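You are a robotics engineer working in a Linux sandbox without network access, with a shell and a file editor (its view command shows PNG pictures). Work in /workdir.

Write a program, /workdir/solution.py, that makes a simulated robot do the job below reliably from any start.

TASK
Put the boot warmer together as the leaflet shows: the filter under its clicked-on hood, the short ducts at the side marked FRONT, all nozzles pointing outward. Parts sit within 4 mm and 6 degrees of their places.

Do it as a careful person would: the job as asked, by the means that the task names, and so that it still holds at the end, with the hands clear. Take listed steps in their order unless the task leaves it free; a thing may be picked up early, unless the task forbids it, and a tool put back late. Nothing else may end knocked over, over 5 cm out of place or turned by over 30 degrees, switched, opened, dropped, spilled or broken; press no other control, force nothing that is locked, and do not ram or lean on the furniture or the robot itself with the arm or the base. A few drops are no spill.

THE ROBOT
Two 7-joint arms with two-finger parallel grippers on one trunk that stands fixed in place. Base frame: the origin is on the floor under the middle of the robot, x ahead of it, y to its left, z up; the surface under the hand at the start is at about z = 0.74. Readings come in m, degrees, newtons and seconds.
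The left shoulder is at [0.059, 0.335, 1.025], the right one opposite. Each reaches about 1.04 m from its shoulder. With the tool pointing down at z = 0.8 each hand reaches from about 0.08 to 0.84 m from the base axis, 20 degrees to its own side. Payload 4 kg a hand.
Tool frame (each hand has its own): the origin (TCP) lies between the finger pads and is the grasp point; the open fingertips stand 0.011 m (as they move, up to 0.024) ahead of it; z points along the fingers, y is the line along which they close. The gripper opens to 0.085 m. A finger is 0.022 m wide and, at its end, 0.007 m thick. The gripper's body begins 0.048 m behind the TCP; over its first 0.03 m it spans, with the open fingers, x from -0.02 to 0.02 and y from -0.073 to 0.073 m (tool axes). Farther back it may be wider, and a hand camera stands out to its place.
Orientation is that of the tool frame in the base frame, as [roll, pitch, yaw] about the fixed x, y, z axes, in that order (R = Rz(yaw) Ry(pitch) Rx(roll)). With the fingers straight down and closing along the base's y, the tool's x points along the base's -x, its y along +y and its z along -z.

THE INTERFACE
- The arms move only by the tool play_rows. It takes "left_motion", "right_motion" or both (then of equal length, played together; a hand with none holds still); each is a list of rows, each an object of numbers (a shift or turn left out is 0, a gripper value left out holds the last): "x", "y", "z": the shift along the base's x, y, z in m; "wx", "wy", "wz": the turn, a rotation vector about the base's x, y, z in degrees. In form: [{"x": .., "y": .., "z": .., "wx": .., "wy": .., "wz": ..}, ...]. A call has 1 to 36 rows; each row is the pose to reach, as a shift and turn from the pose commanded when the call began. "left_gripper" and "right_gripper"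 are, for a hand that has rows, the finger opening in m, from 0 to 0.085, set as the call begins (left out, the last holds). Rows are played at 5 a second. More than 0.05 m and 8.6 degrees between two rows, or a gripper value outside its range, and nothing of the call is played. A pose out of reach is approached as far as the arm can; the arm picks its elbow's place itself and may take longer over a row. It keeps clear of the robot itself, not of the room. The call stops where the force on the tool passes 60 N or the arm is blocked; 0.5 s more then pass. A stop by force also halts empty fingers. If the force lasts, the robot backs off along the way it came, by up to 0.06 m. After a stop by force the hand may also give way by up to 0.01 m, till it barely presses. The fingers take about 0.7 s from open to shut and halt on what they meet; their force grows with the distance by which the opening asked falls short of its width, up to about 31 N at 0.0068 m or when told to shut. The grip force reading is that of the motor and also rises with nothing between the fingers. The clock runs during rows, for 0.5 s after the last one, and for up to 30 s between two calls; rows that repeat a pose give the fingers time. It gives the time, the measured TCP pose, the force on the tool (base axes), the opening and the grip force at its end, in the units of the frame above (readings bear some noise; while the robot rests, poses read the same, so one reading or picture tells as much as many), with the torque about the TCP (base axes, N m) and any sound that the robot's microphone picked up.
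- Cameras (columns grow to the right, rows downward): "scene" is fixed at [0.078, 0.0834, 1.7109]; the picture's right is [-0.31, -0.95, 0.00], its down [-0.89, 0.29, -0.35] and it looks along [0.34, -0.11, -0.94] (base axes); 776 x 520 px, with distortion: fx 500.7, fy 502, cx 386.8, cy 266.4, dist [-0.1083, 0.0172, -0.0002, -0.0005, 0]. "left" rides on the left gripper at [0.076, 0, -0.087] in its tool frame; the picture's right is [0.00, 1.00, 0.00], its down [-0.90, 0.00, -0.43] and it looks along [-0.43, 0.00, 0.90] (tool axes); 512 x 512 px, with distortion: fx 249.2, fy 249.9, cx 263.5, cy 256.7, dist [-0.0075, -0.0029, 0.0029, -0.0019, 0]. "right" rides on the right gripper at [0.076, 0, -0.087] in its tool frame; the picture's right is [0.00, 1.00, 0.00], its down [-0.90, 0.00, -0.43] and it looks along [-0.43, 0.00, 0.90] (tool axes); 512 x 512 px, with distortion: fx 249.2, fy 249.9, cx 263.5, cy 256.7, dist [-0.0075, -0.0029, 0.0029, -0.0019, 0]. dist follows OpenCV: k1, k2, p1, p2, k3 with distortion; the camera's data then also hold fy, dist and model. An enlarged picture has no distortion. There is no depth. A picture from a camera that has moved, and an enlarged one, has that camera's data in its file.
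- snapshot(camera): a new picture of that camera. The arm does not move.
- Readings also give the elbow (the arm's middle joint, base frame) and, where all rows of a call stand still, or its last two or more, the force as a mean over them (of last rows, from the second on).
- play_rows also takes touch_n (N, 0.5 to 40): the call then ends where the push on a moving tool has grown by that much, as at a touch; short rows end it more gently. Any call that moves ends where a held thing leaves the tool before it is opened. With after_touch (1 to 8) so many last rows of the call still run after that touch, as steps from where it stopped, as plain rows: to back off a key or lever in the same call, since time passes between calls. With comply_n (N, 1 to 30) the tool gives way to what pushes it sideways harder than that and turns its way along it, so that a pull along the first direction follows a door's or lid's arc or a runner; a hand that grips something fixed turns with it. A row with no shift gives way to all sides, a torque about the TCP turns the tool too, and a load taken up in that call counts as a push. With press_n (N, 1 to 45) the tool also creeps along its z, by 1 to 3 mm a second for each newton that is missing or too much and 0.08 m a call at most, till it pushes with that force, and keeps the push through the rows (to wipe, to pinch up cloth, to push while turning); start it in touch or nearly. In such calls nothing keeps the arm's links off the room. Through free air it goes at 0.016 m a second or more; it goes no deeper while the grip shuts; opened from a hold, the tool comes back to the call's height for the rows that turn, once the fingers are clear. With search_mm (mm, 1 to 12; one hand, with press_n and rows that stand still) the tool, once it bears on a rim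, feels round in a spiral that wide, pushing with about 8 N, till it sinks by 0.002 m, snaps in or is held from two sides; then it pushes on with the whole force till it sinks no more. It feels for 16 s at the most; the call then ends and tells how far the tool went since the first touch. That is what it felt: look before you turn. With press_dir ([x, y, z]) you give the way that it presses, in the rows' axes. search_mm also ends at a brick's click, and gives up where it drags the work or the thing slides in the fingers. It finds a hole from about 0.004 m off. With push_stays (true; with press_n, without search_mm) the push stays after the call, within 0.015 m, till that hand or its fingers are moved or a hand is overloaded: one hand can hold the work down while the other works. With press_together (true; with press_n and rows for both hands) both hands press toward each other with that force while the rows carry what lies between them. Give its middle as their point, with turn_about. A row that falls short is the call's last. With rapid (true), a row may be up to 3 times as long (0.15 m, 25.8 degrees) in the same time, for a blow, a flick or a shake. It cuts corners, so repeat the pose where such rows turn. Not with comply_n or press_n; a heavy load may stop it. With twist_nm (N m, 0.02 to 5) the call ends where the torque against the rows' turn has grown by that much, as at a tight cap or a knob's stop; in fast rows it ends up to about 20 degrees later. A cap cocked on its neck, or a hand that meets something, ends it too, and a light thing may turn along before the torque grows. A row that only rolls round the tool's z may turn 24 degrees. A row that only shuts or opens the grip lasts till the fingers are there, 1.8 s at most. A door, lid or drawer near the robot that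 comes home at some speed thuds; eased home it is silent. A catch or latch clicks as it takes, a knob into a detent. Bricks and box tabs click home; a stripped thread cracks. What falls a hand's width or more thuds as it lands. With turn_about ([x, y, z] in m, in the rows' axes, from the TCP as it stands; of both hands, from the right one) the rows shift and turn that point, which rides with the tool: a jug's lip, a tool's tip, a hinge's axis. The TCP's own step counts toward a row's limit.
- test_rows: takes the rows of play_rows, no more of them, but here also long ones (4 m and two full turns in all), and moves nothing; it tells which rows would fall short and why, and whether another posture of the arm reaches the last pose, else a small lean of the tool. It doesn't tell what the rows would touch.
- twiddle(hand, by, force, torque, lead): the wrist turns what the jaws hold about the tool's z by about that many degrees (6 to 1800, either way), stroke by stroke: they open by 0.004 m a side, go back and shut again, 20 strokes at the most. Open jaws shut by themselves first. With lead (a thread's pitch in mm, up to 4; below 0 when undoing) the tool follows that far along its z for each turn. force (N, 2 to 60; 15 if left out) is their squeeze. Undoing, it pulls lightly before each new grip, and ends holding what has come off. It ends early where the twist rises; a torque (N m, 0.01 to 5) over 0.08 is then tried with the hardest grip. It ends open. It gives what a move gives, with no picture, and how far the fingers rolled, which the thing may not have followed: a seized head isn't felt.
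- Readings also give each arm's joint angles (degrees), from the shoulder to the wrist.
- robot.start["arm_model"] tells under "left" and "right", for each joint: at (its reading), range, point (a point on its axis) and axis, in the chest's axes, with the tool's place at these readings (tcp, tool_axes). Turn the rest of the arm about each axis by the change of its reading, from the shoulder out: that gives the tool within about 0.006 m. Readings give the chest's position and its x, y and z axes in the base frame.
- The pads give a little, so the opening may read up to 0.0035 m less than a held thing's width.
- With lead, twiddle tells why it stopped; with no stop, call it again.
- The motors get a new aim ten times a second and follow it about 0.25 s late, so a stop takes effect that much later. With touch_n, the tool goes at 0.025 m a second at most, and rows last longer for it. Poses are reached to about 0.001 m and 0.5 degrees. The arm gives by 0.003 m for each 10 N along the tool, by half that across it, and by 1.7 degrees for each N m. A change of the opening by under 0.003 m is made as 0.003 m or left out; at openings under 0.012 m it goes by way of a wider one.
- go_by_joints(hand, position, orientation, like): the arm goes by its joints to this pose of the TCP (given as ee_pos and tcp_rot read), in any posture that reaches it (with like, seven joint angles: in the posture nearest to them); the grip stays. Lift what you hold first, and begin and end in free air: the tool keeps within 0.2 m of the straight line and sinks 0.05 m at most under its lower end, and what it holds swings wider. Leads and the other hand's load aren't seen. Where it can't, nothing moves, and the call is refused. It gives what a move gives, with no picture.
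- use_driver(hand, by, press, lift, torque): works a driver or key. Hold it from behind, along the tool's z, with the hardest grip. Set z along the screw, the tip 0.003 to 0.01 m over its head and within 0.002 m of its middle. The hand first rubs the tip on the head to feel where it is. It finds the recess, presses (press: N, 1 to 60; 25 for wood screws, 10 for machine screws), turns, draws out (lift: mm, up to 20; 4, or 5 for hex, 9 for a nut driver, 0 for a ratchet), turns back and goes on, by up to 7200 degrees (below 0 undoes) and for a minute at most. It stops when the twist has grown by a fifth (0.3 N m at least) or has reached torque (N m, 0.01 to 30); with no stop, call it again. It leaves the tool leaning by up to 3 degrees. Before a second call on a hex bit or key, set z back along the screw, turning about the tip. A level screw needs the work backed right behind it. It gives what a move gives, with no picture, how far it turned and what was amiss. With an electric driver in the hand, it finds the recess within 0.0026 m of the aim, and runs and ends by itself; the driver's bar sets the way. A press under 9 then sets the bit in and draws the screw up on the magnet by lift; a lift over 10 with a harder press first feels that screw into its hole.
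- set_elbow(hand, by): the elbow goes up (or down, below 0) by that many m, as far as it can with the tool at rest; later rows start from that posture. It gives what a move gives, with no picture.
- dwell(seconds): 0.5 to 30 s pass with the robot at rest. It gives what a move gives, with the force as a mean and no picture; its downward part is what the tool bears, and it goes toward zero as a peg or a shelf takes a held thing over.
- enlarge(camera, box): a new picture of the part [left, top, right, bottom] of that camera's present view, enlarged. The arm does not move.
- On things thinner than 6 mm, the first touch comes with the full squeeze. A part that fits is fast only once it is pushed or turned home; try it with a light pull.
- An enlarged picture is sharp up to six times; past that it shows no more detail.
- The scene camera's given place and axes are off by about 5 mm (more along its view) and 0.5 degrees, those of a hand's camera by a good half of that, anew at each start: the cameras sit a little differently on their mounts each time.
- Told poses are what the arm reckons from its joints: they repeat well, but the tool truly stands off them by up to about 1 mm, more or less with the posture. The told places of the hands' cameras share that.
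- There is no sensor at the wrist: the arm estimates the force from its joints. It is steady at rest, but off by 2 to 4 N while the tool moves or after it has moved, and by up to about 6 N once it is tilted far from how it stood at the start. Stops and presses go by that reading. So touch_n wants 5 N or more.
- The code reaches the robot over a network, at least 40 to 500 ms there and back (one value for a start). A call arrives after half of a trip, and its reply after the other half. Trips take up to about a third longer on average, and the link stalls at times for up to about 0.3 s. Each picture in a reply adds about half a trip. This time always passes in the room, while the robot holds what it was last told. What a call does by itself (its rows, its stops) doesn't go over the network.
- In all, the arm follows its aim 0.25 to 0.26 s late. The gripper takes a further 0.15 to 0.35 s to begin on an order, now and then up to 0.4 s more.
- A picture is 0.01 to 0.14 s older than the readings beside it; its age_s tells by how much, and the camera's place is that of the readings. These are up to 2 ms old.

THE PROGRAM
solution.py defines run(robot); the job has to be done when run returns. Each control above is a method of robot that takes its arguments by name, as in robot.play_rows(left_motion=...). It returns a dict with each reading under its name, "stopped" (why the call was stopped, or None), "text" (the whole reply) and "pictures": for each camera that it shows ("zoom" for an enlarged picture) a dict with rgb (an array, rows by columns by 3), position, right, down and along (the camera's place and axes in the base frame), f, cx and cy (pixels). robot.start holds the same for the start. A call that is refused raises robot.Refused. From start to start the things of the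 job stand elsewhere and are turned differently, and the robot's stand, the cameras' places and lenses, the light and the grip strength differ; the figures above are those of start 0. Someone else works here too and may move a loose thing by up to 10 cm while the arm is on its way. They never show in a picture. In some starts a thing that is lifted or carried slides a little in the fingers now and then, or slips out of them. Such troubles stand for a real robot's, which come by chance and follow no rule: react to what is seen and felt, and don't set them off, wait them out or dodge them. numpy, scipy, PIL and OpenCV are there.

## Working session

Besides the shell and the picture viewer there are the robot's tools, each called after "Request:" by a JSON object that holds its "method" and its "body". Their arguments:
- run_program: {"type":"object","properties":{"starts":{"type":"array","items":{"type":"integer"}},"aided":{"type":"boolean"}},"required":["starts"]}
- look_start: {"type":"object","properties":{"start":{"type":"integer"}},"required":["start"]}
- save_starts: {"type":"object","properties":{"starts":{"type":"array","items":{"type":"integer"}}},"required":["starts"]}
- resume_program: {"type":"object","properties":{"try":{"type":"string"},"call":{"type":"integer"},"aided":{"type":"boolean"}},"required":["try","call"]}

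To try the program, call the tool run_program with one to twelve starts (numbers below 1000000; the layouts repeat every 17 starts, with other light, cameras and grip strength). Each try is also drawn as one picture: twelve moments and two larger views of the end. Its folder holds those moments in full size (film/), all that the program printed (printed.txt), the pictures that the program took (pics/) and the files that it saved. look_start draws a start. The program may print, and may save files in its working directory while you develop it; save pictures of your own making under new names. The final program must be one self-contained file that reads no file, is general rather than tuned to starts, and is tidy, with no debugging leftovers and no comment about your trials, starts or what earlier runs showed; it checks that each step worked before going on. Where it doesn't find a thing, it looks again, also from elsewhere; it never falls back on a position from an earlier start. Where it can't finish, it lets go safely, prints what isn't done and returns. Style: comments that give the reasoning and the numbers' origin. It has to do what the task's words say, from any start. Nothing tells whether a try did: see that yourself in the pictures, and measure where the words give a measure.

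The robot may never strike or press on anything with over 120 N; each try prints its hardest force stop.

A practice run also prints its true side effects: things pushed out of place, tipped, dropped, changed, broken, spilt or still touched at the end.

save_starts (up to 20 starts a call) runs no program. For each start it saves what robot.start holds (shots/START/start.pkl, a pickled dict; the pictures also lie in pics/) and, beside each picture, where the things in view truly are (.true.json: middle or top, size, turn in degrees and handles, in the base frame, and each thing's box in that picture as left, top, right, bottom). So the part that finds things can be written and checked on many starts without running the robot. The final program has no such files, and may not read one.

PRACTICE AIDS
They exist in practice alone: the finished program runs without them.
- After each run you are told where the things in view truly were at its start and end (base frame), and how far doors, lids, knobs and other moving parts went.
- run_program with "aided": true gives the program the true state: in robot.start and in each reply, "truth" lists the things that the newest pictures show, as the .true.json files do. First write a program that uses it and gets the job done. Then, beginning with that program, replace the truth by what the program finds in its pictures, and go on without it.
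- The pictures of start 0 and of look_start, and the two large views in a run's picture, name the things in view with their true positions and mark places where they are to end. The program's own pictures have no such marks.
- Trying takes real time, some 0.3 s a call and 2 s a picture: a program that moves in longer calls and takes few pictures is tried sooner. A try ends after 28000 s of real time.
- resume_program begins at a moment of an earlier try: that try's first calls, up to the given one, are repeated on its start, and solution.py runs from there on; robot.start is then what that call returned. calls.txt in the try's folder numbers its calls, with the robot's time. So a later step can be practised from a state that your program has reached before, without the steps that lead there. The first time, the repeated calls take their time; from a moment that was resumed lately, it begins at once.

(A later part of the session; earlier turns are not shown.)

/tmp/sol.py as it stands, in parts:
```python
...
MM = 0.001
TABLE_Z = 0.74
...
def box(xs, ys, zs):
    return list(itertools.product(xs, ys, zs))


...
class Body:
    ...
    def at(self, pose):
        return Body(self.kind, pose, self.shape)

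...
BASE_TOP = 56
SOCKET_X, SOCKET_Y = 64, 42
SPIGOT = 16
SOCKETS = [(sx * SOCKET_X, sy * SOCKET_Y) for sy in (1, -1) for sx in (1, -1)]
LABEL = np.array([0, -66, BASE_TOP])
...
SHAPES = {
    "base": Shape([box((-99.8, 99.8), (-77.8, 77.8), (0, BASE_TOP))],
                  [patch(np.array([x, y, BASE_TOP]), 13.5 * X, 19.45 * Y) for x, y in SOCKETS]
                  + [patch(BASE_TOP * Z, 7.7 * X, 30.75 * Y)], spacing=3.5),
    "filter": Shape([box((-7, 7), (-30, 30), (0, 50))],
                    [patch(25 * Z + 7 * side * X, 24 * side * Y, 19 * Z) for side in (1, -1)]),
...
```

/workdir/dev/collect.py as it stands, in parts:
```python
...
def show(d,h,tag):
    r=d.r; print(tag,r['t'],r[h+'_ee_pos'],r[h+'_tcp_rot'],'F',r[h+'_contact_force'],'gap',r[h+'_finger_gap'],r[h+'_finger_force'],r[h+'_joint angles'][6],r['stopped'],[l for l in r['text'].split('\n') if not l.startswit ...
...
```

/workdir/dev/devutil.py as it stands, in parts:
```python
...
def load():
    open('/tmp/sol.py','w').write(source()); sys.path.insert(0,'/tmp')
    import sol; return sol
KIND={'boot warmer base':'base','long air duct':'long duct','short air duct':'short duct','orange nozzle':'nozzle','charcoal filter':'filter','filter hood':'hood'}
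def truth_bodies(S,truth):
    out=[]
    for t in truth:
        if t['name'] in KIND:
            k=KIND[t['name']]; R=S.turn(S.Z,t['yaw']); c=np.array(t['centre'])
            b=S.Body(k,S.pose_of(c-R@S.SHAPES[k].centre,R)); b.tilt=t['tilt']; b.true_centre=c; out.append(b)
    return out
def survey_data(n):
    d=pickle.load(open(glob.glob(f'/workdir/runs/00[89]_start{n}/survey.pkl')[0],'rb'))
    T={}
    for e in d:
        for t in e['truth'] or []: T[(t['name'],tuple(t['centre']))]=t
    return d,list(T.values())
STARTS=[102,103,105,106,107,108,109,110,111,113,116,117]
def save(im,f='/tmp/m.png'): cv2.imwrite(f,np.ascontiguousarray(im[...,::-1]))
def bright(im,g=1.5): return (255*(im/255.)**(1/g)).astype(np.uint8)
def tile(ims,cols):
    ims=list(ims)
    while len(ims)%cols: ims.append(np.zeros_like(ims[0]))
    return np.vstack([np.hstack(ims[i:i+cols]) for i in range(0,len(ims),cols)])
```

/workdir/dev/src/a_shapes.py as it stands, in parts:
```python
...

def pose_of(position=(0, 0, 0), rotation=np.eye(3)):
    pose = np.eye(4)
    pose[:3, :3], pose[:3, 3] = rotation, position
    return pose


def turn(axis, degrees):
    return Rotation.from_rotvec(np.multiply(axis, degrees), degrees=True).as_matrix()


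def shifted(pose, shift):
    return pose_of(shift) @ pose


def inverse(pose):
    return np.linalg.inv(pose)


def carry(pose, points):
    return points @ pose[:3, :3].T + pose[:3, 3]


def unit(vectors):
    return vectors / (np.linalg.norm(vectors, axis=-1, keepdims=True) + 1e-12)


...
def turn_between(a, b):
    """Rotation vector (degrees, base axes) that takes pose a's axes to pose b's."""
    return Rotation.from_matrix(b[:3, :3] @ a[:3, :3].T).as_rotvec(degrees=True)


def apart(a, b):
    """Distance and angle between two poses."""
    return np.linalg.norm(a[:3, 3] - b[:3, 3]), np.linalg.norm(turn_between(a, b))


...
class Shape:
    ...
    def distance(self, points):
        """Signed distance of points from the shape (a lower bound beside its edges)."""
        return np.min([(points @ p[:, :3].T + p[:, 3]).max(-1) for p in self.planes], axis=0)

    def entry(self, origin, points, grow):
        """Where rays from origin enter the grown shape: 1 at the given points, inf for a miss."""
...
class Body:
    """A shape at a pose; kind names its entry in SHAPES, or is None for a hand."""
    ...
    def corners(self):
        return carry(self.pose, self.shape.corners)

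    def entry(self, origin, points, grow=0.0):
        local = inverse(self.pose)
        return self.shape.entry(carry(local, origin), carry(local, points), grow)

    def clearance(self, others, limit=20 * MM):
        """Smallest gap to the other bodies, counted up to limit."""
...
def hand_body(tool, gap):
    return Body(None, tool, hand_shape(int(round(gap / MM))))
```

View /tmp/m.png

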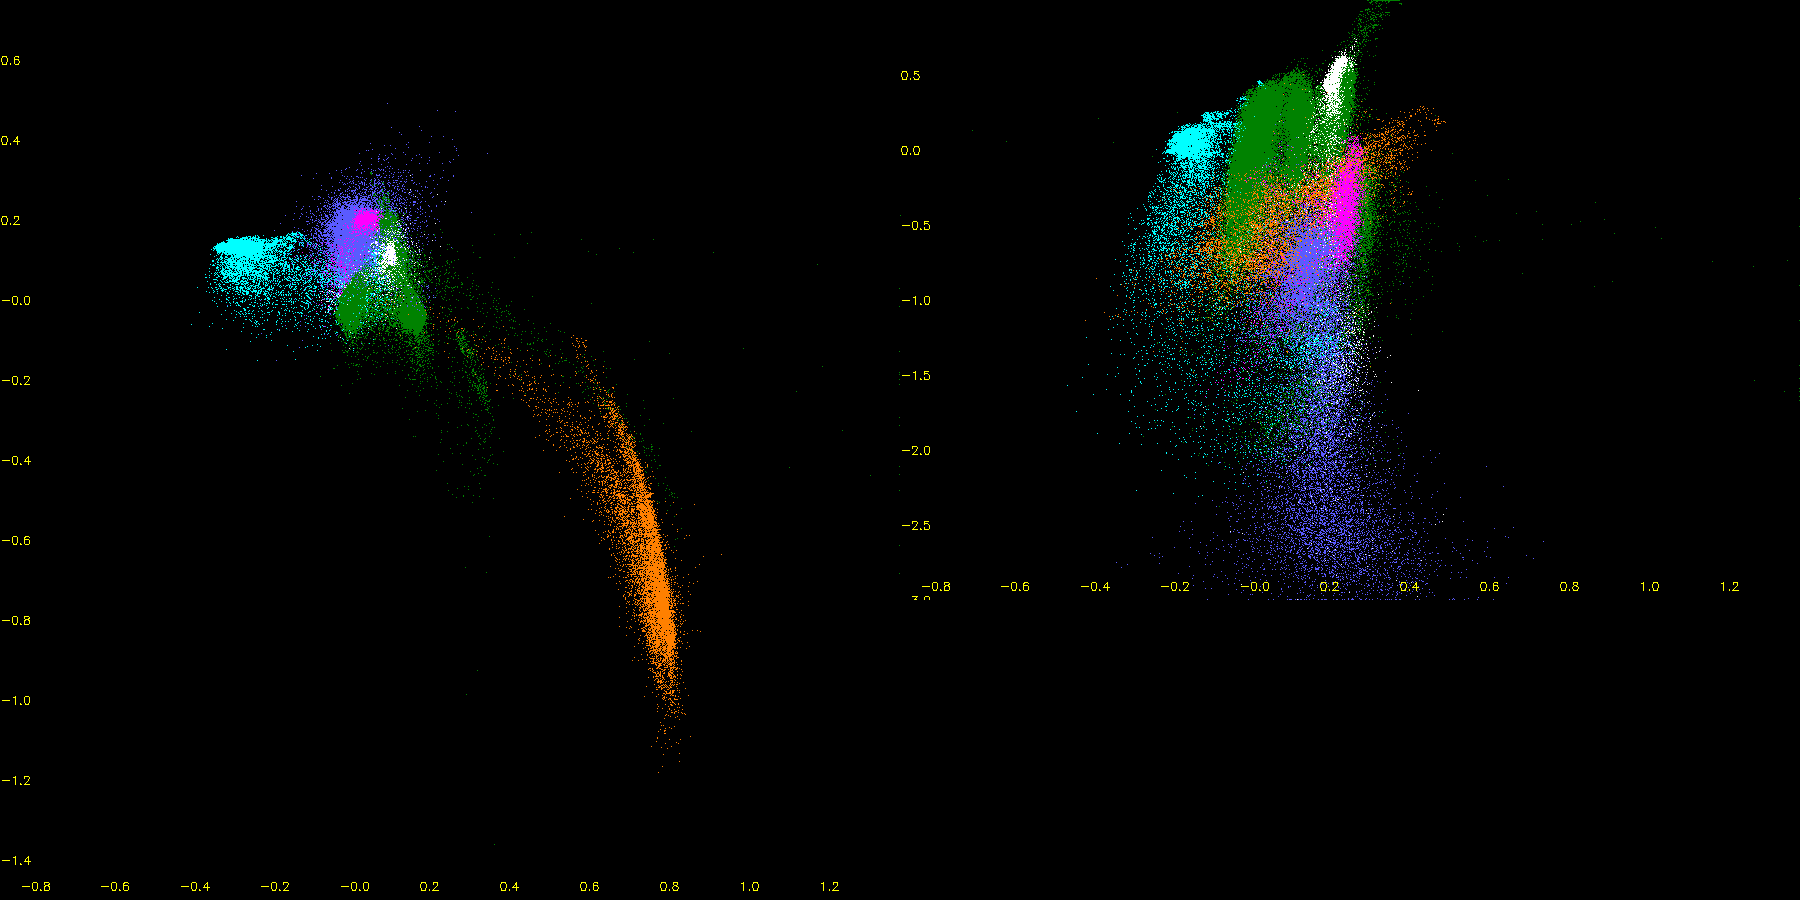

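```bash
cd /workdir/dev && cat > src/b_vision.py <<'E'
# ---------------------------------------------------------------- pictures

OTHER, TABLE, WHITE, GREY, TEAL, ORANGE, UNSEEN = range(7)
COLOUR = {"base": WHITE, "filter": TEAL, "nozzle": ORANGE, "long duct": GREY, "short duct": GREY, "hood": GREY}
# log(red / green) and log(blue / green) less those of the table top, which cancels
# the light and the camera's colour cast. OTHER stands for the floor and for wood.
HUES = [(TABLE, 0, -0.01), (WHITE, 0.10, 0.11), (GREY, 0.01, 0.15), (TEAL, -0.2, 0.08),
        (ORANGE, 0.55, -0.35), (OTHER, 0.15, -0.04), (OTHER, 0.3, -0.2)]


def hue_and_light(rgb):
    log = np.log(cv2.GaussianBlur(rgb.astype(np.float32), (0, 0), 1.0) + 4)
    return np.dstack([log[..., 0] - log[..., 1], log[..., 2] - log[..., 1], log.mean(2)])


def told_pose(picture):
    left, _, right = np.linalg.svd(np.column_stack([picture[axis] for axis in ("right", "down", "along")]))
    return pose_of(picture["position"], left @ right)


class Camera:
    """What is learnt about one hand camera: the table's colour in it and the error of its mount."""

    def __init__(self, picture):
        # The green table is the least red large area in the half that the fingers leave free.
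        pixels = hue_and_light(picture["rgb"][:256]).reshape(-1, 3)
        pixels = pixels[pixels[:, 2] > np.percentile(pixels[:, 2], 90) - 1.2]
        self.table = np.median(pixels[pixels[:, 0] < np.percentile(pixels[:, 0], 8) + 0.03], axis=0)
        self.error = np.zeros(6)

    @property
    def correction(self):
        return pose_of(self.error[:3], Rotation.from_rotvec(self.error[3:]).as_matrix())


class View:
    """An undistorted picture with a colour class for each pixel; the hand itself is UNSEEN."""

    def __init__(self, picture, camera, hand):
        self.camera, self.told = camera, told_pose(picture)
        self.focal, self.middle = picture["f"], np.array([picture["cx"], picture["cy"]])
        self.rgb = picture["rgb"].astype(np.float32)
        red, blue, light = (hue_and_light(self.rgb) - camera.table).transpose(2, 0, 1)
        nearest = np.argmin([(red - r) ** 2 + (blue - b) ** 2 for _, r, b in HUES], axis=0)
        self.labels = np.array([hue[0] for hue in HUES], np.uint8)[nearest]
        # Hue is only noise in the dark of holes, and nothing white is half as bright as the table.
        self.labels[(light < -1.3) & (abs(red) < 0.25) | (light < -0.7) & (self.labels == WHITE)] = GREY
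        self.labels[self.silhouette(hand, 0.012 * self.focal)] = UNSEEN

    @property
    def pose(self):
        return self.told @ self.camera.correction

    def project(self, points):
        local = carry(inverse(self.pose), points)
        depth = local[..., 2:]
        return self.middle + self.focal * local[..., :2] / np.maximum(depth, MM), depth[..., 0]

    def silhouette(self, body, margin):
        mask = np.zeros(self.rgb.shape[:2], np.uint8)
        for solid in body.shape.solids:
            pixels, depth = self.project(carry(body.pose, solid))
            if depth.min() > 5 * MM:
                outline = cv2.convexHull(pixels.round().astype(np.int32))
                cv2.fillConvexPoly(mask, outline, 1)
                cv2.polylines(mask, [outline], True, 1, int(2 * margin) + 1)
        return mask > 0

    def onto_plane(self, image, grid, height, outside=0):
        """An image of this view as it falls on the grid's cells at that height."""
        lens = np.array([[self.focal, 0, self.middle[0]], [0, self.focal, self.middle[1]], [0, 0, 1]])
        cells = np.array([[0, grid.step, grid.origin[0]], [grid.step, 0, grid.origin[1]], [0, 0, height], [0, 0, 1]])
        return cv2.warpPerspective(image, lens @ inverse(self.pose)[:3] @ cells, grid.size[::-1],
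                                   flags=cv2.WARP_INVERSE_MAP | cv2.INTER_NEAREST, borderValue=outside)

    def first_entry(self, bodies, points, grow):
        """Where the rays to the points first enter any of the bodies (1 at the points)."""
        origin, first = self.pose[:3, 3], np.full(len(points), np.inf)
        rays = unit(points - origin)
        for body in bodies:
            near = np.linalg.norm(np.cross(rays, body.centre - origin), axis=1) < body.shape.radius + 2 * grow
            if near.any():
                first[near] = np.minimum(first[near], body.entry(origin, points[near], grow))
        return first

    def tally(self, body, others):
        """Labels seen on the body and just around it, where no other body is in the way."""
        pixels, depth = self.project(body.corners)
        size = np.array(self.labels.shape[::-1])
        margin = 6 * MM * self.focal / max(depth.min(), MM)
        low, high = np.maximum(pixels.min(0) - margin, 0), np.minimum(pixels.max(0) + margin, size - 1)
        if depth.min() < 20 * MM or (high <= low).any():
            return np.zeros((2, UNSEEN))
        stride = np.sqrt(np.prod(high - low) / 1200)
        pixels = np.stack(np.meshgrid(*(np.arange(a, b, stride) for a, b in zip(low, high))), -1).reshape(-1, 2)
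        labels = self.labels[tuple(pixels.round().astype(int).T[::-1])]
        points = carry(self.pose, np.c_[(pixels - self.middle) / self.focal, np.ones(len(pixels))])
        core, skin, halo = (body.entry(self.pose[:3, 3], points, grow * MM) for grow in (-1, 1.5, 5))
        blocked = self.first_entry(others, points, MM)
        on, around = core < blocked, np.isinf(skin) & np.isfinite(halo) & np.isinf(blocked)
        area = (stride * depth.mean() / self.focal / MM) ** 2
        return np.array([np.bincount(labels[where], minlength=UNSEEN + 1)[:UNSEEN] * area for where in (on, around)])

    def match(self, body, others, span, by_colour):
        """Find the body's edges within span of where they should be.

        By colour, only the outline is sought, as the end of the body's colour class: rough,
        but hard to mislead. Else all edges are, as the steepest change in the picture.
        Returns the edge points, how their pixels answer to a shift (px/m) and the misses (px).
        """
        shape, axes, origin = body.shape, body.pose[:3, :3], self.pose[:3, 3]
        points, dark = carry(body.pose, shape.points), shape.dark_side @ axes.T
        first, second = (normals @ axes.T for normals in shape.normals)
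        sight = unit(origin - points)
        facing = np.array([(sight * first).sum(1), (sight * second).sum(1)])
        outline = facing.prod(0) < 0
        crease = (facing.min(0) > 0.15) & (((first * second).sum(1) < 0.5) | dark.any(1))
        pixels, depth = self.project(points)
        framed = (depth > 20 * MM) & ((pixels > 3) & (pixels < np.array(self.labels.shape[::-1]) - 4)).all(1)
        keep = np.flatnonzero(framed & (outline if by_colour else outline | crease))
        across = unit(np.cross(shape.tangents @ axes.T, sight))
        across *= np.where((across * np.where(dark.any(1)[:, None], dark, first + second)).sum(1) < 0, -1, 1)[:, None]
        if by_colour:
            keep = keep[np.isinf(body.entry(origin, points[keep] + 0.6 * MM * across[keep]))]
        else:
            keep = keep[body.entry(origin, points[keep], -0.2 * MM) > 1]
        keep = keep[self.first_entry(others, points[keep], 0.5 * MM) > 1 - MM / depth[keep]]
        if not len(keep):
            return np.zeros((0, 3)), np.zeros((0, 3)), np.zeros(0)
        points, pixels, depth, across = points[keep], pixels[keep], depth[keep], across[keep]
        # "across" is normal to the plane through the camera and the edge, so also to the edge's image.
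        planar = across @ self.pose[:3, :2]
        normals = unit(planar)
        response = across * (self.focal / depth / np.linalg.norm(planar, axis=1))[:, None]
        reach = max(span * self.focal / np.median(depth), 1.5)
        step = max(reach / 12, 0.5)
        offsets = np.arange(-np.ceil(reach / step) - 4, np.ceil(reach / step) + 5) * step
        line = (pixels[:, None] + offsets[:, None] * normals[:, None]).astype(np.float32)
        labels = cv2.remap(self.labels, line, None, cv2.INTER_NEAREST, borderValue=UNSEEN)
        if by_colour:
            evidence = (labels == COLOUR[body.kind]).astype(float)
            strength = -ndimage.gaussian_filter1d(evidence, 2, axis=1, order=1) / 0.15
        else:
            sideways = (1.5 * normals[:, None, ::-1] * [1, -1]).astype(np.float32)
            rgb = sum(cv2.remap(self.rgb, line + k * sideways, None, cv2.INTER_LINEAR) for k in (-1, 0, 1)) / 3
            slope = ndimage.gaussian_filter1d(rgb, 1.5, axis=1, order=1)
            strength = np.where(dark[keep].any(1)[:, None], -slope.sum(2) / 1.7, np.linalg.norm(slope, axis=2))
            # An edge counts from a slope of 2 % of the brightness a sample; grain gives less.
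            strength /= 0.02 * (rgb.mean((1, 2))[:, None] + 30)
        strength[ndimage.maximum_filter1d(labels == UNSEEN, 7, axis=1)] = np.nan
        best = 4 + np.argmax(np.nan_to_num(strength * np.exp(-0.5 * (offsets / reach) ** 2))[:, 4:-4], axis=1)
        before, peak, after = (strength[np.arange(len(best)), best + k] for k in (-1, 0, 1))
        found = (peak > 1) & (peak >= before) & (peak > after)
        misses = offsets[best] + 0.5 * step * (before - after) / np.where(found, before - 2 * peak + after, 1)
        return points[found], response[found], misses[found]


def agreement(body, views, others):
    """How well the pictures bear a body out (up to 1), and the area of it that they show (mm2)."""
    on, around = sum(view.tally(body, others) for view in views)
    colour = COLOUR[body.kind]
    # Dark panels, slits and holes belong to any part, as long as its own colour shows too.
    own = on[colour] + (min(on[GREY], 2 * on[colour]) if colour != GREY else 0)
    return own / (on.sum() + 1) - around[colour] / (around.sum() + 1), on.sum()


# Search spans in mm: first for the outline by colour, then for all edges.
ROUGH = [(9, True), (6, True), (3, True), (2, True)]
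FINE = [(1.8, False), (1.2, False), (0.8, False), (0.8, False)]
# How far a fit may go from its first guess: x, y, z (mm) and turns about them (degrees).
STANDING = (20, 20, 0.05, 0.05, 0.05, 20)
FREE = (20, 20, 20, 20, 20, 20)
# The data sheet gives the hand cameras' places as off by about 3 mm and 0.3 degrees.
MOUNT_SLACK = (3, 3, 3, 0.3, 0.3, 0.3)
IN_SI = np.repeat([MM, np.pi / 180], 3)


def fit(body, views, others, slack, rounds=ROUGH + FINE, axes=np.eye(3), cameras=()):
    """Move the body till its edges lie on those in the views; the cameras given are corrected with it.

    Returns the moved body and the median distance (mm) from its edges to those found.
    """
    spread = np.concatenate([slack * IN_SI] + [MOUNT_SLACK * IN_SI] * len(cameras))
    state = np.concatenate([np.zeros(6)] + [camera.error for camera in cameras])
    start, centre, residue = body.pose, body.centre, np.inf
    for span, by_colour in rounds:
        rows, misses, scales = [], [], []
        for view in views:
            points, response, miss = view.match(body, others, span * MM, by_colour)
            row = np.zeros((len(miss), len(state)))
            row[:, :6] = np.c_[response @ axes, np.cross(points - body.centre, response) @ axes]
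            if view.camera in cameras:
                first, eye = 6 + 6 * cameras.index(view.camera), view.pose
                row[:, first:first + 6] = -np.c_[response @ eye[:3, :3],
                                                 np.cross(points - eye[:3, 3], response) @ eye[:3, :3]]
            rows.append(row), misses.append(miss), scales.append(np.linalg.norm(response, axis=1) * MM)
        rows, misses, scales = np.vstack(rows), np.concatenate(misses), np.concatenate(scales)
        if len(misses) < 12:
            return body, np.inf
        # Neighbouring samples share their errors, so each counts as good to 1.5 px only.
        change, weights = np.zeros(len(state)), np.full(len(misses), 1 / 1.5 ** 2)
        for _ in range(5):
            change = np.linalg.solve(rows.T * weights @ rows + np.diag(spread ** -2),
                                     rows.T * weights @ misses - state / spread ** 2)
            left = (misses - rows @ change) / scales
            weights = 1 / 1.5 ** 2 / (1 + (left / (0.3 * span)) ** 2) ** 2
        state, residue = state + change, np.median(abs(left))
        spin = Rotation.from_rotvec(axes @ state[3:6]).as_matrix()
        body = body.at(pose_of(centre + axes @ state[:3] - spin @ centre, spin) @ start)
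        for camera, error in zip(cameras, state[6:].reshape(-1, 6)):
            camera.error = error
    return body, residue
E
cat >> devutil.py <<'E'
def tool_of(S,r,h): return S.pose_of(r[h+'_ee_pos'],Rotation.from_euler('xyz',r[h+'_tcp_rot'],degrees=True).as_matrix())
def views_of(S,n):
    d,T=survey_data(n); cams={}
    for h in('left','right'):
        cams[h]=S.Camera(pickle.load(open(f'/workdir/shots/{n%17}/start.pkl','rb'))['pictures'][h] if 0 else [e for e in d if e['cam']==h][0]['pic'])
    V={'survey':[],'cal':[]}
    for e in d:
        if e['cam']!='scene':
            h=e['cam']; v=S.View(e['pic'],cams[h],S.hand_body(tool_of(S,e['r'],h),e['r'][h+'_finger_gap'])); v.hand=h; V[e['tag']].append(v)
    return V['survey'],V['cal'],cams,truth_bodies(S,T)
PAL=np.array([(120,100,60),(0,110,0),(255,255,255),(90,90,255),(0,255,255),(255,128,0),(0,0,0)],np.uint8)
def overlay(S,v,bodies,others=(),span=1.5,by_colour=False,g=1.5,k=1):
    im=bright(v.rgb,g)
    if k>1: im=cv2.resize(im,None,fx=k,fy=k,interpolation=cv2.INTER_CUBIC)
    for b in bodies:
        p,r,m=v.match(b,[o for o in list(bodies)+list(others) if o is not b],span*1e-3,by_colour)
        if not len(p): continue
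        uv,_=v.project(p); n=S.unit(r@v.pose[:3,:2])
        for a,c in zip(uv,uv+n*m[:,None]):
            a=(a+.5)*k-.5; c=(c+.5)*k-.5
            cv2.line(im,tuple((a*16).astype(int)),tuple((c*16).astype(int)),(255,255,0),1,cv2.LINE_AA,4)
            cv2.circle(im,tuple((a*16).astype(int)),12,(255,0,0),-1,cv2.LINE_AA,4)
    return im
E
cat > t1.py <<'E'
from devutil import *
S=load()
ims=[]
for n in (102,116):
    W,C,cams,B=views_of(S,n)
    print([c.table for c in cams.values()])
    for v in (W[0],W[4],C[2]): ims.append(np.vstack([cv2.addWeighted(bright(v.rgb),.7,PAL[v.labels],.3,0),PAL[v.labels]]))
save(tile(ims,3)[:,:]) 
im=tile(ims,6); save(cv2.resize(im,None,fx=.65,fy=.65,interpolation=cv2.INTER_AREA))
E
python3 t1.py
```

```text
[array([-0.07445097, -0.2315669 ,  4.84099   ], dtype=float32), array([-0.0893755 , -0.23230982,  4.8597174 ], dtype=float32)]
[array([-0.11797905, -0.19987535,  4.8075643 ], dtype=float32), array([-0.09562445, -0.23295212,  4.550896  ], dtype=float32)]
```

View /tmp/m.png

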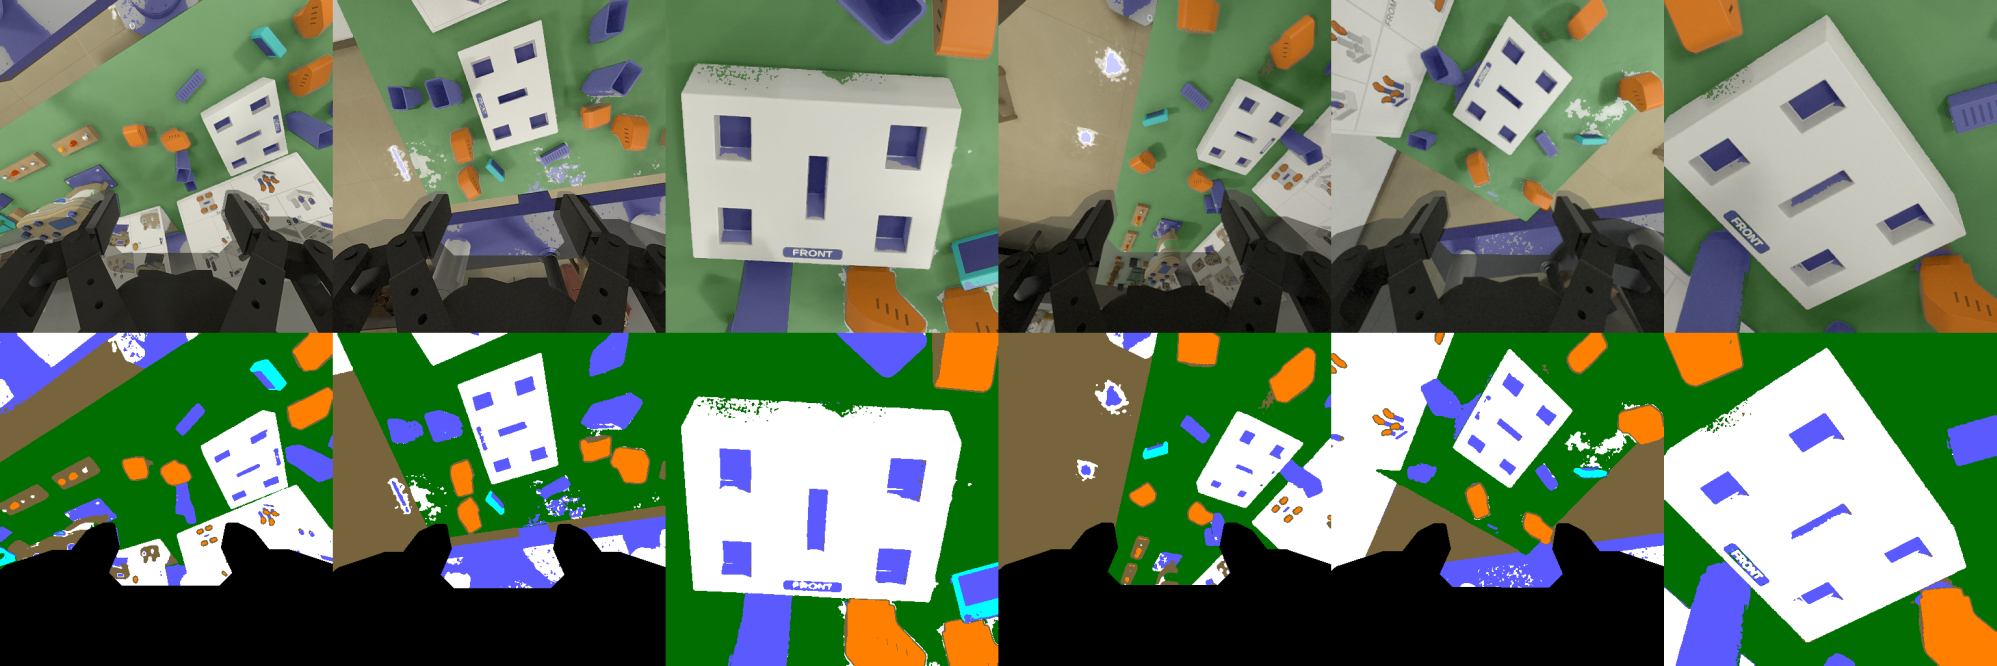

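```bash
cd /workdir/dev && python3 - <<'E'
s=open('src/b_vision.py').read()
s=s.replace("""        self.labels[self.silhouette(hand""","""        self.labels[(light > 0.3) & (self.labels == GREY)] = WHITE
        self.labels[self.silhouette(hand""")
s=s.replace("""        # Hue is only noise in the dark of holes, and nothing white is half as bright as the table.
""","""        # Hue is only noise in the dark of holes, and grey and white differ most in brightness.
""")
open('src/b_vision.py','w').write(s)
E
cat > src/c_scene.py <<'E'
# ---------------------------------------------------------------- finding the things

# The leaflet's order: (kind, place on the base in mm, turn). The filter's slot is 34 mm deep,
# a spigot sinks by its length, and a nozzle at the back is turned round to point outward.
PLACES = ([("filter", (0, 0, BASE_TOP - 34), 0), ("hood", (0, 0, BASE_TOP), 0)]
          + [("long duct" if y > 0 else "short duct", (x, y, BASE_TOP - SPIGOT), 0) for x, y in SOCKETS]
          + [("nozzle", (x, y, BASE_TOP - 2 * SPIGOT + (121 if y > 0 else 66)), 180 if y > 0 else 0)
             for x, y in SOCKETS])
# For each place, the earlier one that it goes onto.
GOES_ON = {1: 0, 6: 2, 7: 3, 8: 4, 9: 5}
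# Turns that leave a part looking and working the same.
HALF_TURN = pose_of(rotation=turn(Z, 180))
FILTER_OVER = pose_of(50 * MM * Z, turn(X, 180))
ALIKE = {kind: [np.eye(4), HALF_TURN] for kind in SHAPES}
ALIKE.update(nozzle=[np.eye(4)], filter=[np.eye(4), HALF_TURN, FILTER_OVER, HALF_TURN @ FILTER_OVER])
# The faces that a part can rest on, as the direction in its frame that then points down.
RESTS = {kind: [-Z, X, Y, Z] for kind in SHAPES}
RESTS.update(filter=[-Z, X, Y], nozzle=[-Z, X, -X, Y, (0, -0.93, -0.36), (0, 0.83, 0.55), (0, 0.31, 0.95)])


def seat(base, place):
    kind, position, yaw = PLACES[place]
    return Body(kind, base.pose @ pose_of(np.array(position) * MM, turn(Z, yaw)))


def resting(kind, down, yaw, middle, level):
    """The part lying with that direction down on a level, its middle over (x, y)."""
    axes = turn(Z, yaw) @ Rotation.align_vectors([-Z], [unit(np.array(down, float))])[0].as_matrix()
    body = Body(kind, pose_of(rotation=axes))
    return body.at(pose_of([*(middle - body.centre[:2]), level - body.corners[:, 2].min()], axes))


def lean_of(body):
    """Degrees by which a part is off upright."""
    return min(np.degrees(np.arccos(np.clip((body.pose @ same)[2, 2], -1, 1))) for same in ALIKE[body.kind])


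def offset(body, goal):
    """Distance of the middles and angle between a part and its goal, whichever way round it is."""
    angle = min(apart(body.pose @ same, goal.pose)[1] for same in ALIKE[body.kind])
    return np.linalg.norm(body.centre - goal.centre), angle


class Grid:
    """Square cells over all of the table that the arms can reach; rows run along x."""

    def __init__(self, step):
        self.step, self.origin = step, np.array([0.12, -0.66])
        self.size = (int(0.92 / step), int(1.32 / step))

    def cell(self, points):
        cells = np.rint((points[..., :2] - self.origin) / self.step).astype(int)
        return tuple(np.moveaxis(np.clip(cells, 0, np.array(self.size) - 1), -1, 0))

    def point(self, cell):
        return self.origin + self.step * np.array(cell)


GRID = Grid(4 * MM)
LAYER = 6 * MM


def find_base(views):
    """The base, or None: a white plate 56 mm up with dark holes at the right places."""
    level, shape = TABLE_Z + BASE_TOP * MM, SHAPES["base"]
    labels = np.array([view.onto_plane(view.labels, GRID, level, UNSEEN) for view in views])
    seen = np.maximum((labels != UNSEEN).sum(0), 1)
    white, table, dark = ((np.isin(labels, which).sum(0) / seen).astype(np.float32)
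                          for which in (WHITE, TABLE, (GREY, ORANGE, TEAL)))
    cells = np.stack(np.mgrid[-36:37, -36:37, :1], -1)[:, :, 0] * GRID.step
    guesses = []
    for yaw in range(0, 180, 4):
        x, y = abs(cells @ turn(Z, yaw) / MM)[..., :2].transpose(2, 0, 1)
        holes = (abs(x - SOCKET_X) < 11) & (abs(y - SOCKET_Y) < 17) | (x < 6) & (y < 28)
        top, rim = (x < 98) & (y < 76) & ~holes, (x < 116) & (y < 94) & ((x > 102) | (y > 80))
        holes, top, rim = (mask / mask.sum() for mask in (holes, top, rim))
        score = (cv2.filter2D(white, -1, top - holes / 2 - rim / 2) + cv2.filter2D(dark, -1, holes / 2)
                 - cv2.filter2D(table, -1, top + holes))
        cell = np.unravel_index(score.argmax(), score.shape)
        guesses.append((score[cell], yaw, GRID.point(cell)))
    score, yaw, middle = max(guesses, key=lambda guess: guess[0])
    # A blank sheet such as the leaflet scores under 0.4, the base with every part on it over 0.5.
    if score < 0.45:
        return None
    return fit(Body("base", pose_of([*middle, TABLE_Z], turn(Z, yaw)), shape), views, [], STANDING,
               [(8, False), (5, False), (3, False), (2, False)])[0]


def face_front(base, views):
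    """The base with its -y toward the dark FRONT label, or None if the label doesn't show."""
    strip = np.array(box(np.linspace(-20, 20, 15), (-4, 0, 4), (0,)))
    contrasts = []
    for way in ALIKE["base"]:
        ratios = []
        for view in views:
            light = []
            for spot in (LABEL, LABEL + 20 * Y):
                pixels = view.project(carry(base.pose @ way, (spot + strip) * MM))[0].astype(np.float32)[None]
                labels = cv2.remap(view.labels, pixels, None, cv2.INTER_NEAREST, borderValue=UNSEEN)
                light.append(np.median(cv2.remap(view.rgb[..., 1], pixels, None, cv2.INTER_LINEAR))
                             if (labels != UNSEEN).all() else np.nan)
            if not np.isnan(light).any() and (labels == WHITE).mean() > 0.8:
                ratios.append(light[0] / light[1])
        # A part can hide the white in one view, but nothing can make the label look white.
        contrasts.append(max(ratios, default=np.nan))
    front = np.argmin(contrasts)
    return base.at(base.pose @ ALIKE["base"][front]) if contrasts[1 - front] - contrasts[front] > 0.12 else None


def colour_volume(views, colour, known):
    """For cells stacked over the table: 1 where all views show that colour, down to -1 where they show the table."""
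    votes = np.zeros((38, *GRID.size), np.float32)
    seen = np.zeros_like(votes)
    for view in views:
        evidence = np.select([view.labels == colour, view.labels == TABLE, view.labels == WHITE,
                              view.labels == OTHER, view.labels == UNSEEN], [1, -2, -0.5, -0.5, np.nan], 0)
        for body in known[1:]:
            evidence[view.silhouette(body, 2) & (view.labels != UNSEEN)] = 0
        evidence = evidence.astype(np.float32)
        for layer in range(len(votes)):
            plane = view.onto_plane(evidence, GRID, TABLE_Z + (layer + 0.5) * LAYER, np.nan)
            votes[layer] += np.nan_to_num(plane)
            seen[layer] += ~np.isnan(plane)
    return np.clip(votes / np.maximum(seen, 2), -1, 1)


@functools.cache
def probes(kind):
    """Points just inside a part's skin and just outside it."""
    shape = SHAPES[kind]
    points = shape.centre + np.random.default_rng(0).uniform(-1, 1, (40000, 3)) * (shape.radius + 10 * MM)
    depth = shape.distance(points) / MM
    return points[(depth > -6) & (depth < -2)][:70], points[(depth > 4) & (depth < 10)][:70]


def guesses_at(volume, cell, kinds, level):
    """For each kind and resting face, the pose near that cell that suits the volume best; best first."""
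    shifts = np.mgrid[-10:11, -10:11].reshape(2, -1, 1)
    ranked = []
    for kind in kinds:
        for down in RESTS[kind]:
            scored = []
            for yaw in range(0, 360, 15):
                body = resting(kind, down, yaw, GRID.point(cell), level)
                means = []
                for points in probes(kind):
                    points = carry(body.pose, points)
                    points = points[points[:, 2] > level]
                    layers = np.minimum((points[:, 2] - TABLE_Z) // LAYER, len(volume) - 1).astype(int)
                    rows, columns = (np.clip(c + s, 0, n - 1) for c, s, n in zip(GRID.cell(points), shifts, GRID.size))
                    means.append(volume[layers, rows, columns].mean(1))
                score = means[0] - 0.5 * means[1]
                shift = np.append(shifts[:, score.argmax(), 0] * GRID.step, 0)
                scored.append((score.max(), body.at(shifted(body.pose, shift))))
            ranked.append(max(scored, key=lambda entry: entry[0]))
    ranked.sort(key=lambda entry: -entry[0])
    return [body for score, body in ranked[:5] if score > max(0.3, ranked[0][0] - 0.25)]


def slack_of(body):
    """A standing part has only x, y and its turn free; a fallen one may also lie aslant."""
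    return STANDING if lean_of(body) < 1 else (20, 20, 3, 5, 5, 20)


def identify(guesses, views, known):
    """The fitted guess that the views bear out best, or None."""
    fitted = []
    for loosened in (False, True):
        for guess in guesses:
            body = fit(guess, views, known, FREE if loosened else slack_of(guess), ROUGH * (1 + loosened) + FINE[:2])[0]
            score, area = agreement(body, views, known)
            # 1500 mm2 is about one whole view of the smallest part; nothing lies inside another thing.
            if area > 1500 and body.clearance(known) > -3 * MM and body.corners[:, 2].min() > TABLE_Z - 5 * MM:
                fitted.append((score + 0.02 * (lean_of(body) < 1), body))
        score, body = max(fitted, key=lambda entry: entry[0], default=(0, None))
        if score > 0.8:
            break
    return body if score > 0.7 else None


def find_parts(views, known):
    """The loose parts, given the base (first) and the parts that sit on it."""
    known, first_loose = list(known), len(known)
    to_base = inverse(known[0].pose)
    cells = np.stack(np.indices(GRID.size), -1) * GRID.step + GRID.origin
    on_base = (abs(cells @ to_base[:2, :2].T + to_base[:2, 3]) < SHAPES["base"].corners[:, :2].max(0)).all(-1)
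    # Grey comes last: by then the dark slits and panels of the others are accounted for.
    for colour in (ORANGE, TEAL, GREY):
        tried, volume = np.zeros(GRID.size, bool), None
        for _ in range(24):
            kinds = [kind for kind in COLOUR if COLOUR[kind] == colour
                     and sum(place[0] == kind for place in PLACES) > sum(body.kind == kind for body in known)]
            if not kinds:
                break
            if volume is None:
                volume = colour_volume(views, colour, known)
                volume[:int(BASE_TOP * MM / LAYER), on_base] = -1
                # Against its surroundings, so that wide areas of one colour (the floor) don't stand out.
                peaks = ndimage.gaussian_filter(np.maximum(volume, 0), 1.5).max(0)
                peaks -= 0.5 * ndimage.uniform_filter(peaks, 35)
            cell = np.unravel_index(np.where(tried, 0, peaks).argmax(), GRID.size)
            if peaks[cell] < 0.12:
                break
            level = TABLE_Z + on_base[cell] * BASE_TOP * MM
            body = identify(guesses_at(volume, cell, kinds, level), views, known)
            if body:
                known.append(body)
                volume = None
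            else:
                tried |= np.linalg.norm(cells - cells[cell], axis=-1) < 30 * MM
    return known[first_loose:]
E
cat > t2.py <<'E'
from devutil import *
import time
S=load()
np.set_printoptions(suppress=True,precision=2,linewidth=200)
for n in [int(a) for a in sys.argv[1:]] or STARTS:
    W,C,cams,B=views_of(S,n); t0=time.time()
    tb=[b for b in B if b.kind=='base'][0]
    one=[S.find_base([v]) for v in W]
    base=S.find_base(W)
    base,res=S.fit(base,C,[],S.STANDING,[(6,False),(4,False),(2,False)]+S.FINE,cameras=list(cams.values()))
    base=S.face_front(base,W+C); t1=time.time()
    print(n,'single',[None if o is None else int(np.linalg.norm(o.centre-tb.centre)*1e3) for o in one],'base',(base.centre-tb.centre)*1e3,S.turn_between(tb.pose,base.pose)[2].round(1),'res',round(res,2),[c.error/S.IN_SI for c in cams.values()])
    P=S.find_parts(W,[base]); s=''
    for p in P:
        t=min([b for b in B if b.kind==p.kind],key=lambda b:np.linalg.norm(b.centre-p.centre)); d,a=S.offset(p,t)
        s+=f" {p.kind[:2]}:{d*1e3:.1f}/{a:.1f}/{S.agreement(p,W,[base]+[q for q in P if q is not p])[0]:.2f}"
    print('   ',len(P),s,f't {t1-t0:.1f} {time.time()-t1:.1f}')
E
python3 t2.py
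```

```text
102 single [2, 3, 1, 3, 2, 3] base [ 0.08  0.09 -0.  ] -0.3 res 0.11 [array([-1.72,  1.78,  1.03,  0.08, -0.14, -0.12]), array([-1.79,  0.48, -4.37,  0.24,  0.1 , -0.02])]
    10  no:0.4/1.6/0.95 no:0.8/1.7/0.94 no:1.4/0.8/0.90 no:0.5/0.7/0.97 fi:0.9/0.1/0.95 sh:0.9/0.4/0.89 lo:0.7/0.2/0.96 lo:0.5/1.1/0.91 sh:0.7/1.5/0.92 ho:0.6/0.4/0.88 t 5.0 4.8
103 single [1, 1, 1, 2, 3, 2] base [-0.36 -0.42  0.01] -0.4 res 0.06 [array([-1.8 ,  1.94,  3.43,  0.09, -0.12,  0.14]), array([ 1.1 , -1.33,  3.41,  0.02, -0.05, -0.21])]
    10  no:1.0/1.4/0.92 no:0.8/0.9/0.95 no:0.7/1.0/0.96 no:0.6/1.6/0.98 fi:0.1/0.2/0.98 lo:5.0/176.3/0.86 sh:1.0/0.1/0.92 lo:4.9/30.9/0.78 sh:0.5/10.6/0.77 ho:0.9/0.0/0.88 t 5.0 5.4
105 single [4, 2, 4, 2, 1, 3] base [ 0.75  0.27 -0.  ] 0.0 res 0.09 [array([-1.31,  1.5 , -1.41, -0.03,  0.07, -0.12]), array([ 2.03, -0.77, -1.05,  0.31, -0.09,  0.11])]
    9  no:0.7/0.5/0.92 no:1.1/2.3/0.94 no:2.2/0.9/0.95 no:1.2/0.9/0.95 fi:1.2/1.2/0.95 lo:1.7/3.4/0.84 sh:3.6/9.9/0.88 sh:2.6/4.9/0.83 ho:1.0/0.1/0.86 t 5.0 12.8
106 single [1, 0, 0, 22, 3, 7] base [ 0.02 -0.53 -0.01] 0.3 res 0.06 [array([-1.16,  4.04, -3.39, -0.24,  0.2 ,  0.24]), array([ 1.64, -1.53,  0.6 , -0.15, -0.15,  0.12])]
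    10  no:1.0/0.0/0.97 no:0.7/0.7/0.91 no:0.5/1.6/0.96 no:1.3/3.2/0.94 fi:0.9/0.2/0.94 sh:1.1/13.4/0.87 lo:2.8/12.5/0.89 sh:0.4/2.5/0.91 lo:1.7/9.0/0.91 ho:0.9/0.0/0.86 t 5.1 5.1
107 single [5, 1, 6, 3, 0, 3] base [ 0.46 -0.21 -0.01] -0.1 res 0.07 [array([-0.71,  1.6 , -5.79, -0.17, -0.14,  0.21]), array([ 2.7 ,  3.5 , -6.03,  0.12, -0.15, -0.18])]
    10  no:2.9/1.3/0.91 no:4.7/2.7/0.89 no:1.2/0.6/0.95 no:4.9/48.0/0.70 fi:0.7/0.2/0.92 lo:3.1/7.1/0.85 ho:0.8/0.7/0.87 sh:3.9/3.2/0.89 lo:3.3/1.3/0.80 sh:2.7/5.4/0.79 t 5.2 6.4
108 single [3, 1, 3, 2, 2, 2] base [0.44 0.39 0.  ] 0.3 res 0.08 [array([ 2.66,  2.82, -3.77,  0.23, -0.12, -0.18]), array([-0.32, -1.96, -0.14,  0.09,  0.12, -0.1 ])]
    9  no:1.2/0.1/0.94 no:1.6/1.8/0.94 no:0.9/0.6/0.96 no:1.1/1.1/0.94 fi:1.0/1.5/0.92 lo:4.4/0.8/0.75 sh:0.3/6.1/0.91 lo:0.6/2.4/0.91 ho:2.5/4.7/0.75 t 6.1 17.2
109 single [8, 1, 4, 0, 5, 5] base [-0.68  0.17 -0.  ] 0.0 res 0.08 [array([ 2.35,  0.96, -5.69,  0.24,  0.19, -0.5 ]), array([ 2.59,  2.43, -5.11, -0.25, -0.22, -0.03])]
    10  no:1.2/0.3/0.95 no:0.9/0.3/0.93 no:1.3/2.2/0.97 no:0.5/1.4/0.95 fi:0.9/0.6/0.94 sh:0.6/3.6/0.90 lo:0.6/0.9/0.92 sh:0.3/0.6/0.91 lo:1.5/1.7/0.94 ho:0.9/89.5/0.93 t 5.7 5.6
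110 single [9, 4, 2, 3, 3, 2] base [-0.68 -0.08 -0.  ] -0.3 res 0.07 [array([ 3.56,  0.22, -5.7 ,  0.05, -0.35, -0.19]), array([ 0.36,  2.31, -8.06,  0.14,  0.15,  0.25])]
    9  no:0.8/0.1/0.96 no:0.8/1.2/0.97 no:1.5/1.2/0.97 no:1.0/0.3/0.95 fi:1.0/0.9/0.91 sh:2.3/174.6/0.84 lo:0.7/0.4/0.94 sh:0.6/4.4/0.72 ho:2.7/87.3/0.91 t 5.9 16.3
111 single [2, 3, 1, 6, 5, 5] base [-0.06 -0.23 -0.01] 0.5 res 0.07 [array([ 0.27,  1.74,  3.04, -0.33,  0.07, -0.09]), array([ 0.35, -1.25, -5.11, -0.16, -0.21, -0.26])]
    10  no:0.6/1.4/0.96 no:2.0/2.7/0.96 no:4.4/4.2/0.88 no:3.1/8.7/0.93 fi:0.7/1.4/0.95 lo:0.5/4.7/0.88 lo:1.4/2.3/0.86 sh:3.0/6.7/0.85 ho:0.9/0.0/0.88 sh:6.5/89.3/0.72 t 5.7 6.1
113 single [0, 1, 2, 4, 2, 3] base [ 0.1  -0.03  0.  ] -0.1 res 0.07 [array([-1.33, -1.08, -3.47, -0.38, -0.23, -0.  ]), array([-1.55,  1.6 , -2.67, -0.01,  0.1 , -0.39])]
    10  no:1.4/1.5/0.95 no:0.6/0.6/0.95 no:1.3/0.6/0.95 no:1.6/1.5/0.97 fi:0.7/0.0/0.96 lo:5.3/18.2/0.78 lo:1.0/2.1/0.91 ho:1.0/0.7/0.93 sh:3.0/4.7/0.92 sh:4.8/175.9/0.87 t 5.6 6.1
116 single [4, 3, 5, 3, 2, 1] base [ 0.46 -0.24 -0.  ] -0.3 res 0.09 [array([-0.73, -1.35, -3.  ,  0.11,  0.12,  0.1 ]), array([ 1.49, -3.16, -0.67,  0.21, -0.16,  0.11])]
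    9  no:0.8/1.8/0.96 no:1.8/0.4/0.91 no:1.3/0.9/0.91 no:5.8/2.9/0.86 fi:0.1/1.7/0.94 sh:3.6/17.4/0.83 lo:2.8/10.8/0.89 ho:0.6/0.6/0.91 sh:6.0/178.5/0.82 t 6.0 15.7
117 single [1, 2, 1, 6, 5, 4] base [-0.08  0.1   0.  ] 0.3 res 0.08 [array([-2.02,  0.62,  0.57,  0.16, -0.42, -0.54]), array([-0.32, -1.17, -2.88, -0.14, -0.19, -0.16])]
    10  no:0.6/1.6/0.96 no:1.4/0.2/0.92 no:0.6/0.3/0.97 no:0.9/0.5/0.97 fi:0.1/0.5/0.95 lo:2.3/178.3/0.78 sh:1.2/0.3/0.87 lo:0.9/5.8/0.89 sh:4.1/51.4/0.69 ho:0.5/0.1/0.80 t 5.4 6.2
```

```bash
cd /workdir/dev && cat > t3.py <<'E'
from devutil import *
S=load()
# crops of truth parts of a kind: picture with fine matches | labels
n=int(sys.argv[1]); kinds=sys.argv[2].split(',')
W,C,cams,B=views_of(S,n)
base=S.find_base(W); base,res=S.fit(base,C,[],S.STANDING,[(6,False),(4,False),(2,False)]+S.FINE,cameras=list(cams.values()))
rows=[]
for b in B:
    if b.kind[:2] not in kinds: continue
    r1=[];r2=[]
    for v in W:
        uv,d=v.project(b.centre); k=4
        im=overlay(S,v,[b],[o for o in B if o is not b],span=1.5,k=k,g=1.8); lab=cv2.resize(PAL[v.labels],None,fx=k,fy=k,interpolation=cv2.INTER_NEAREST)
        c=tuple(float(x) for x in np.clip(uv*k,0,2047))
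        r1.append(cv2.getRectSubPix(im,(320,320),c)); r2.append(cv2.resize(cv2.getRectSubPix(lab,(320,320),c),(160,160)))
        r1[-1][:110,:110]=cv2.resize(r2[-1],(110,110))
    rows.append(np.hstack(r1))
save(np.vstack(rows))
E
python3 t3.py 103 lo,sh
```

```text
(no output)
```

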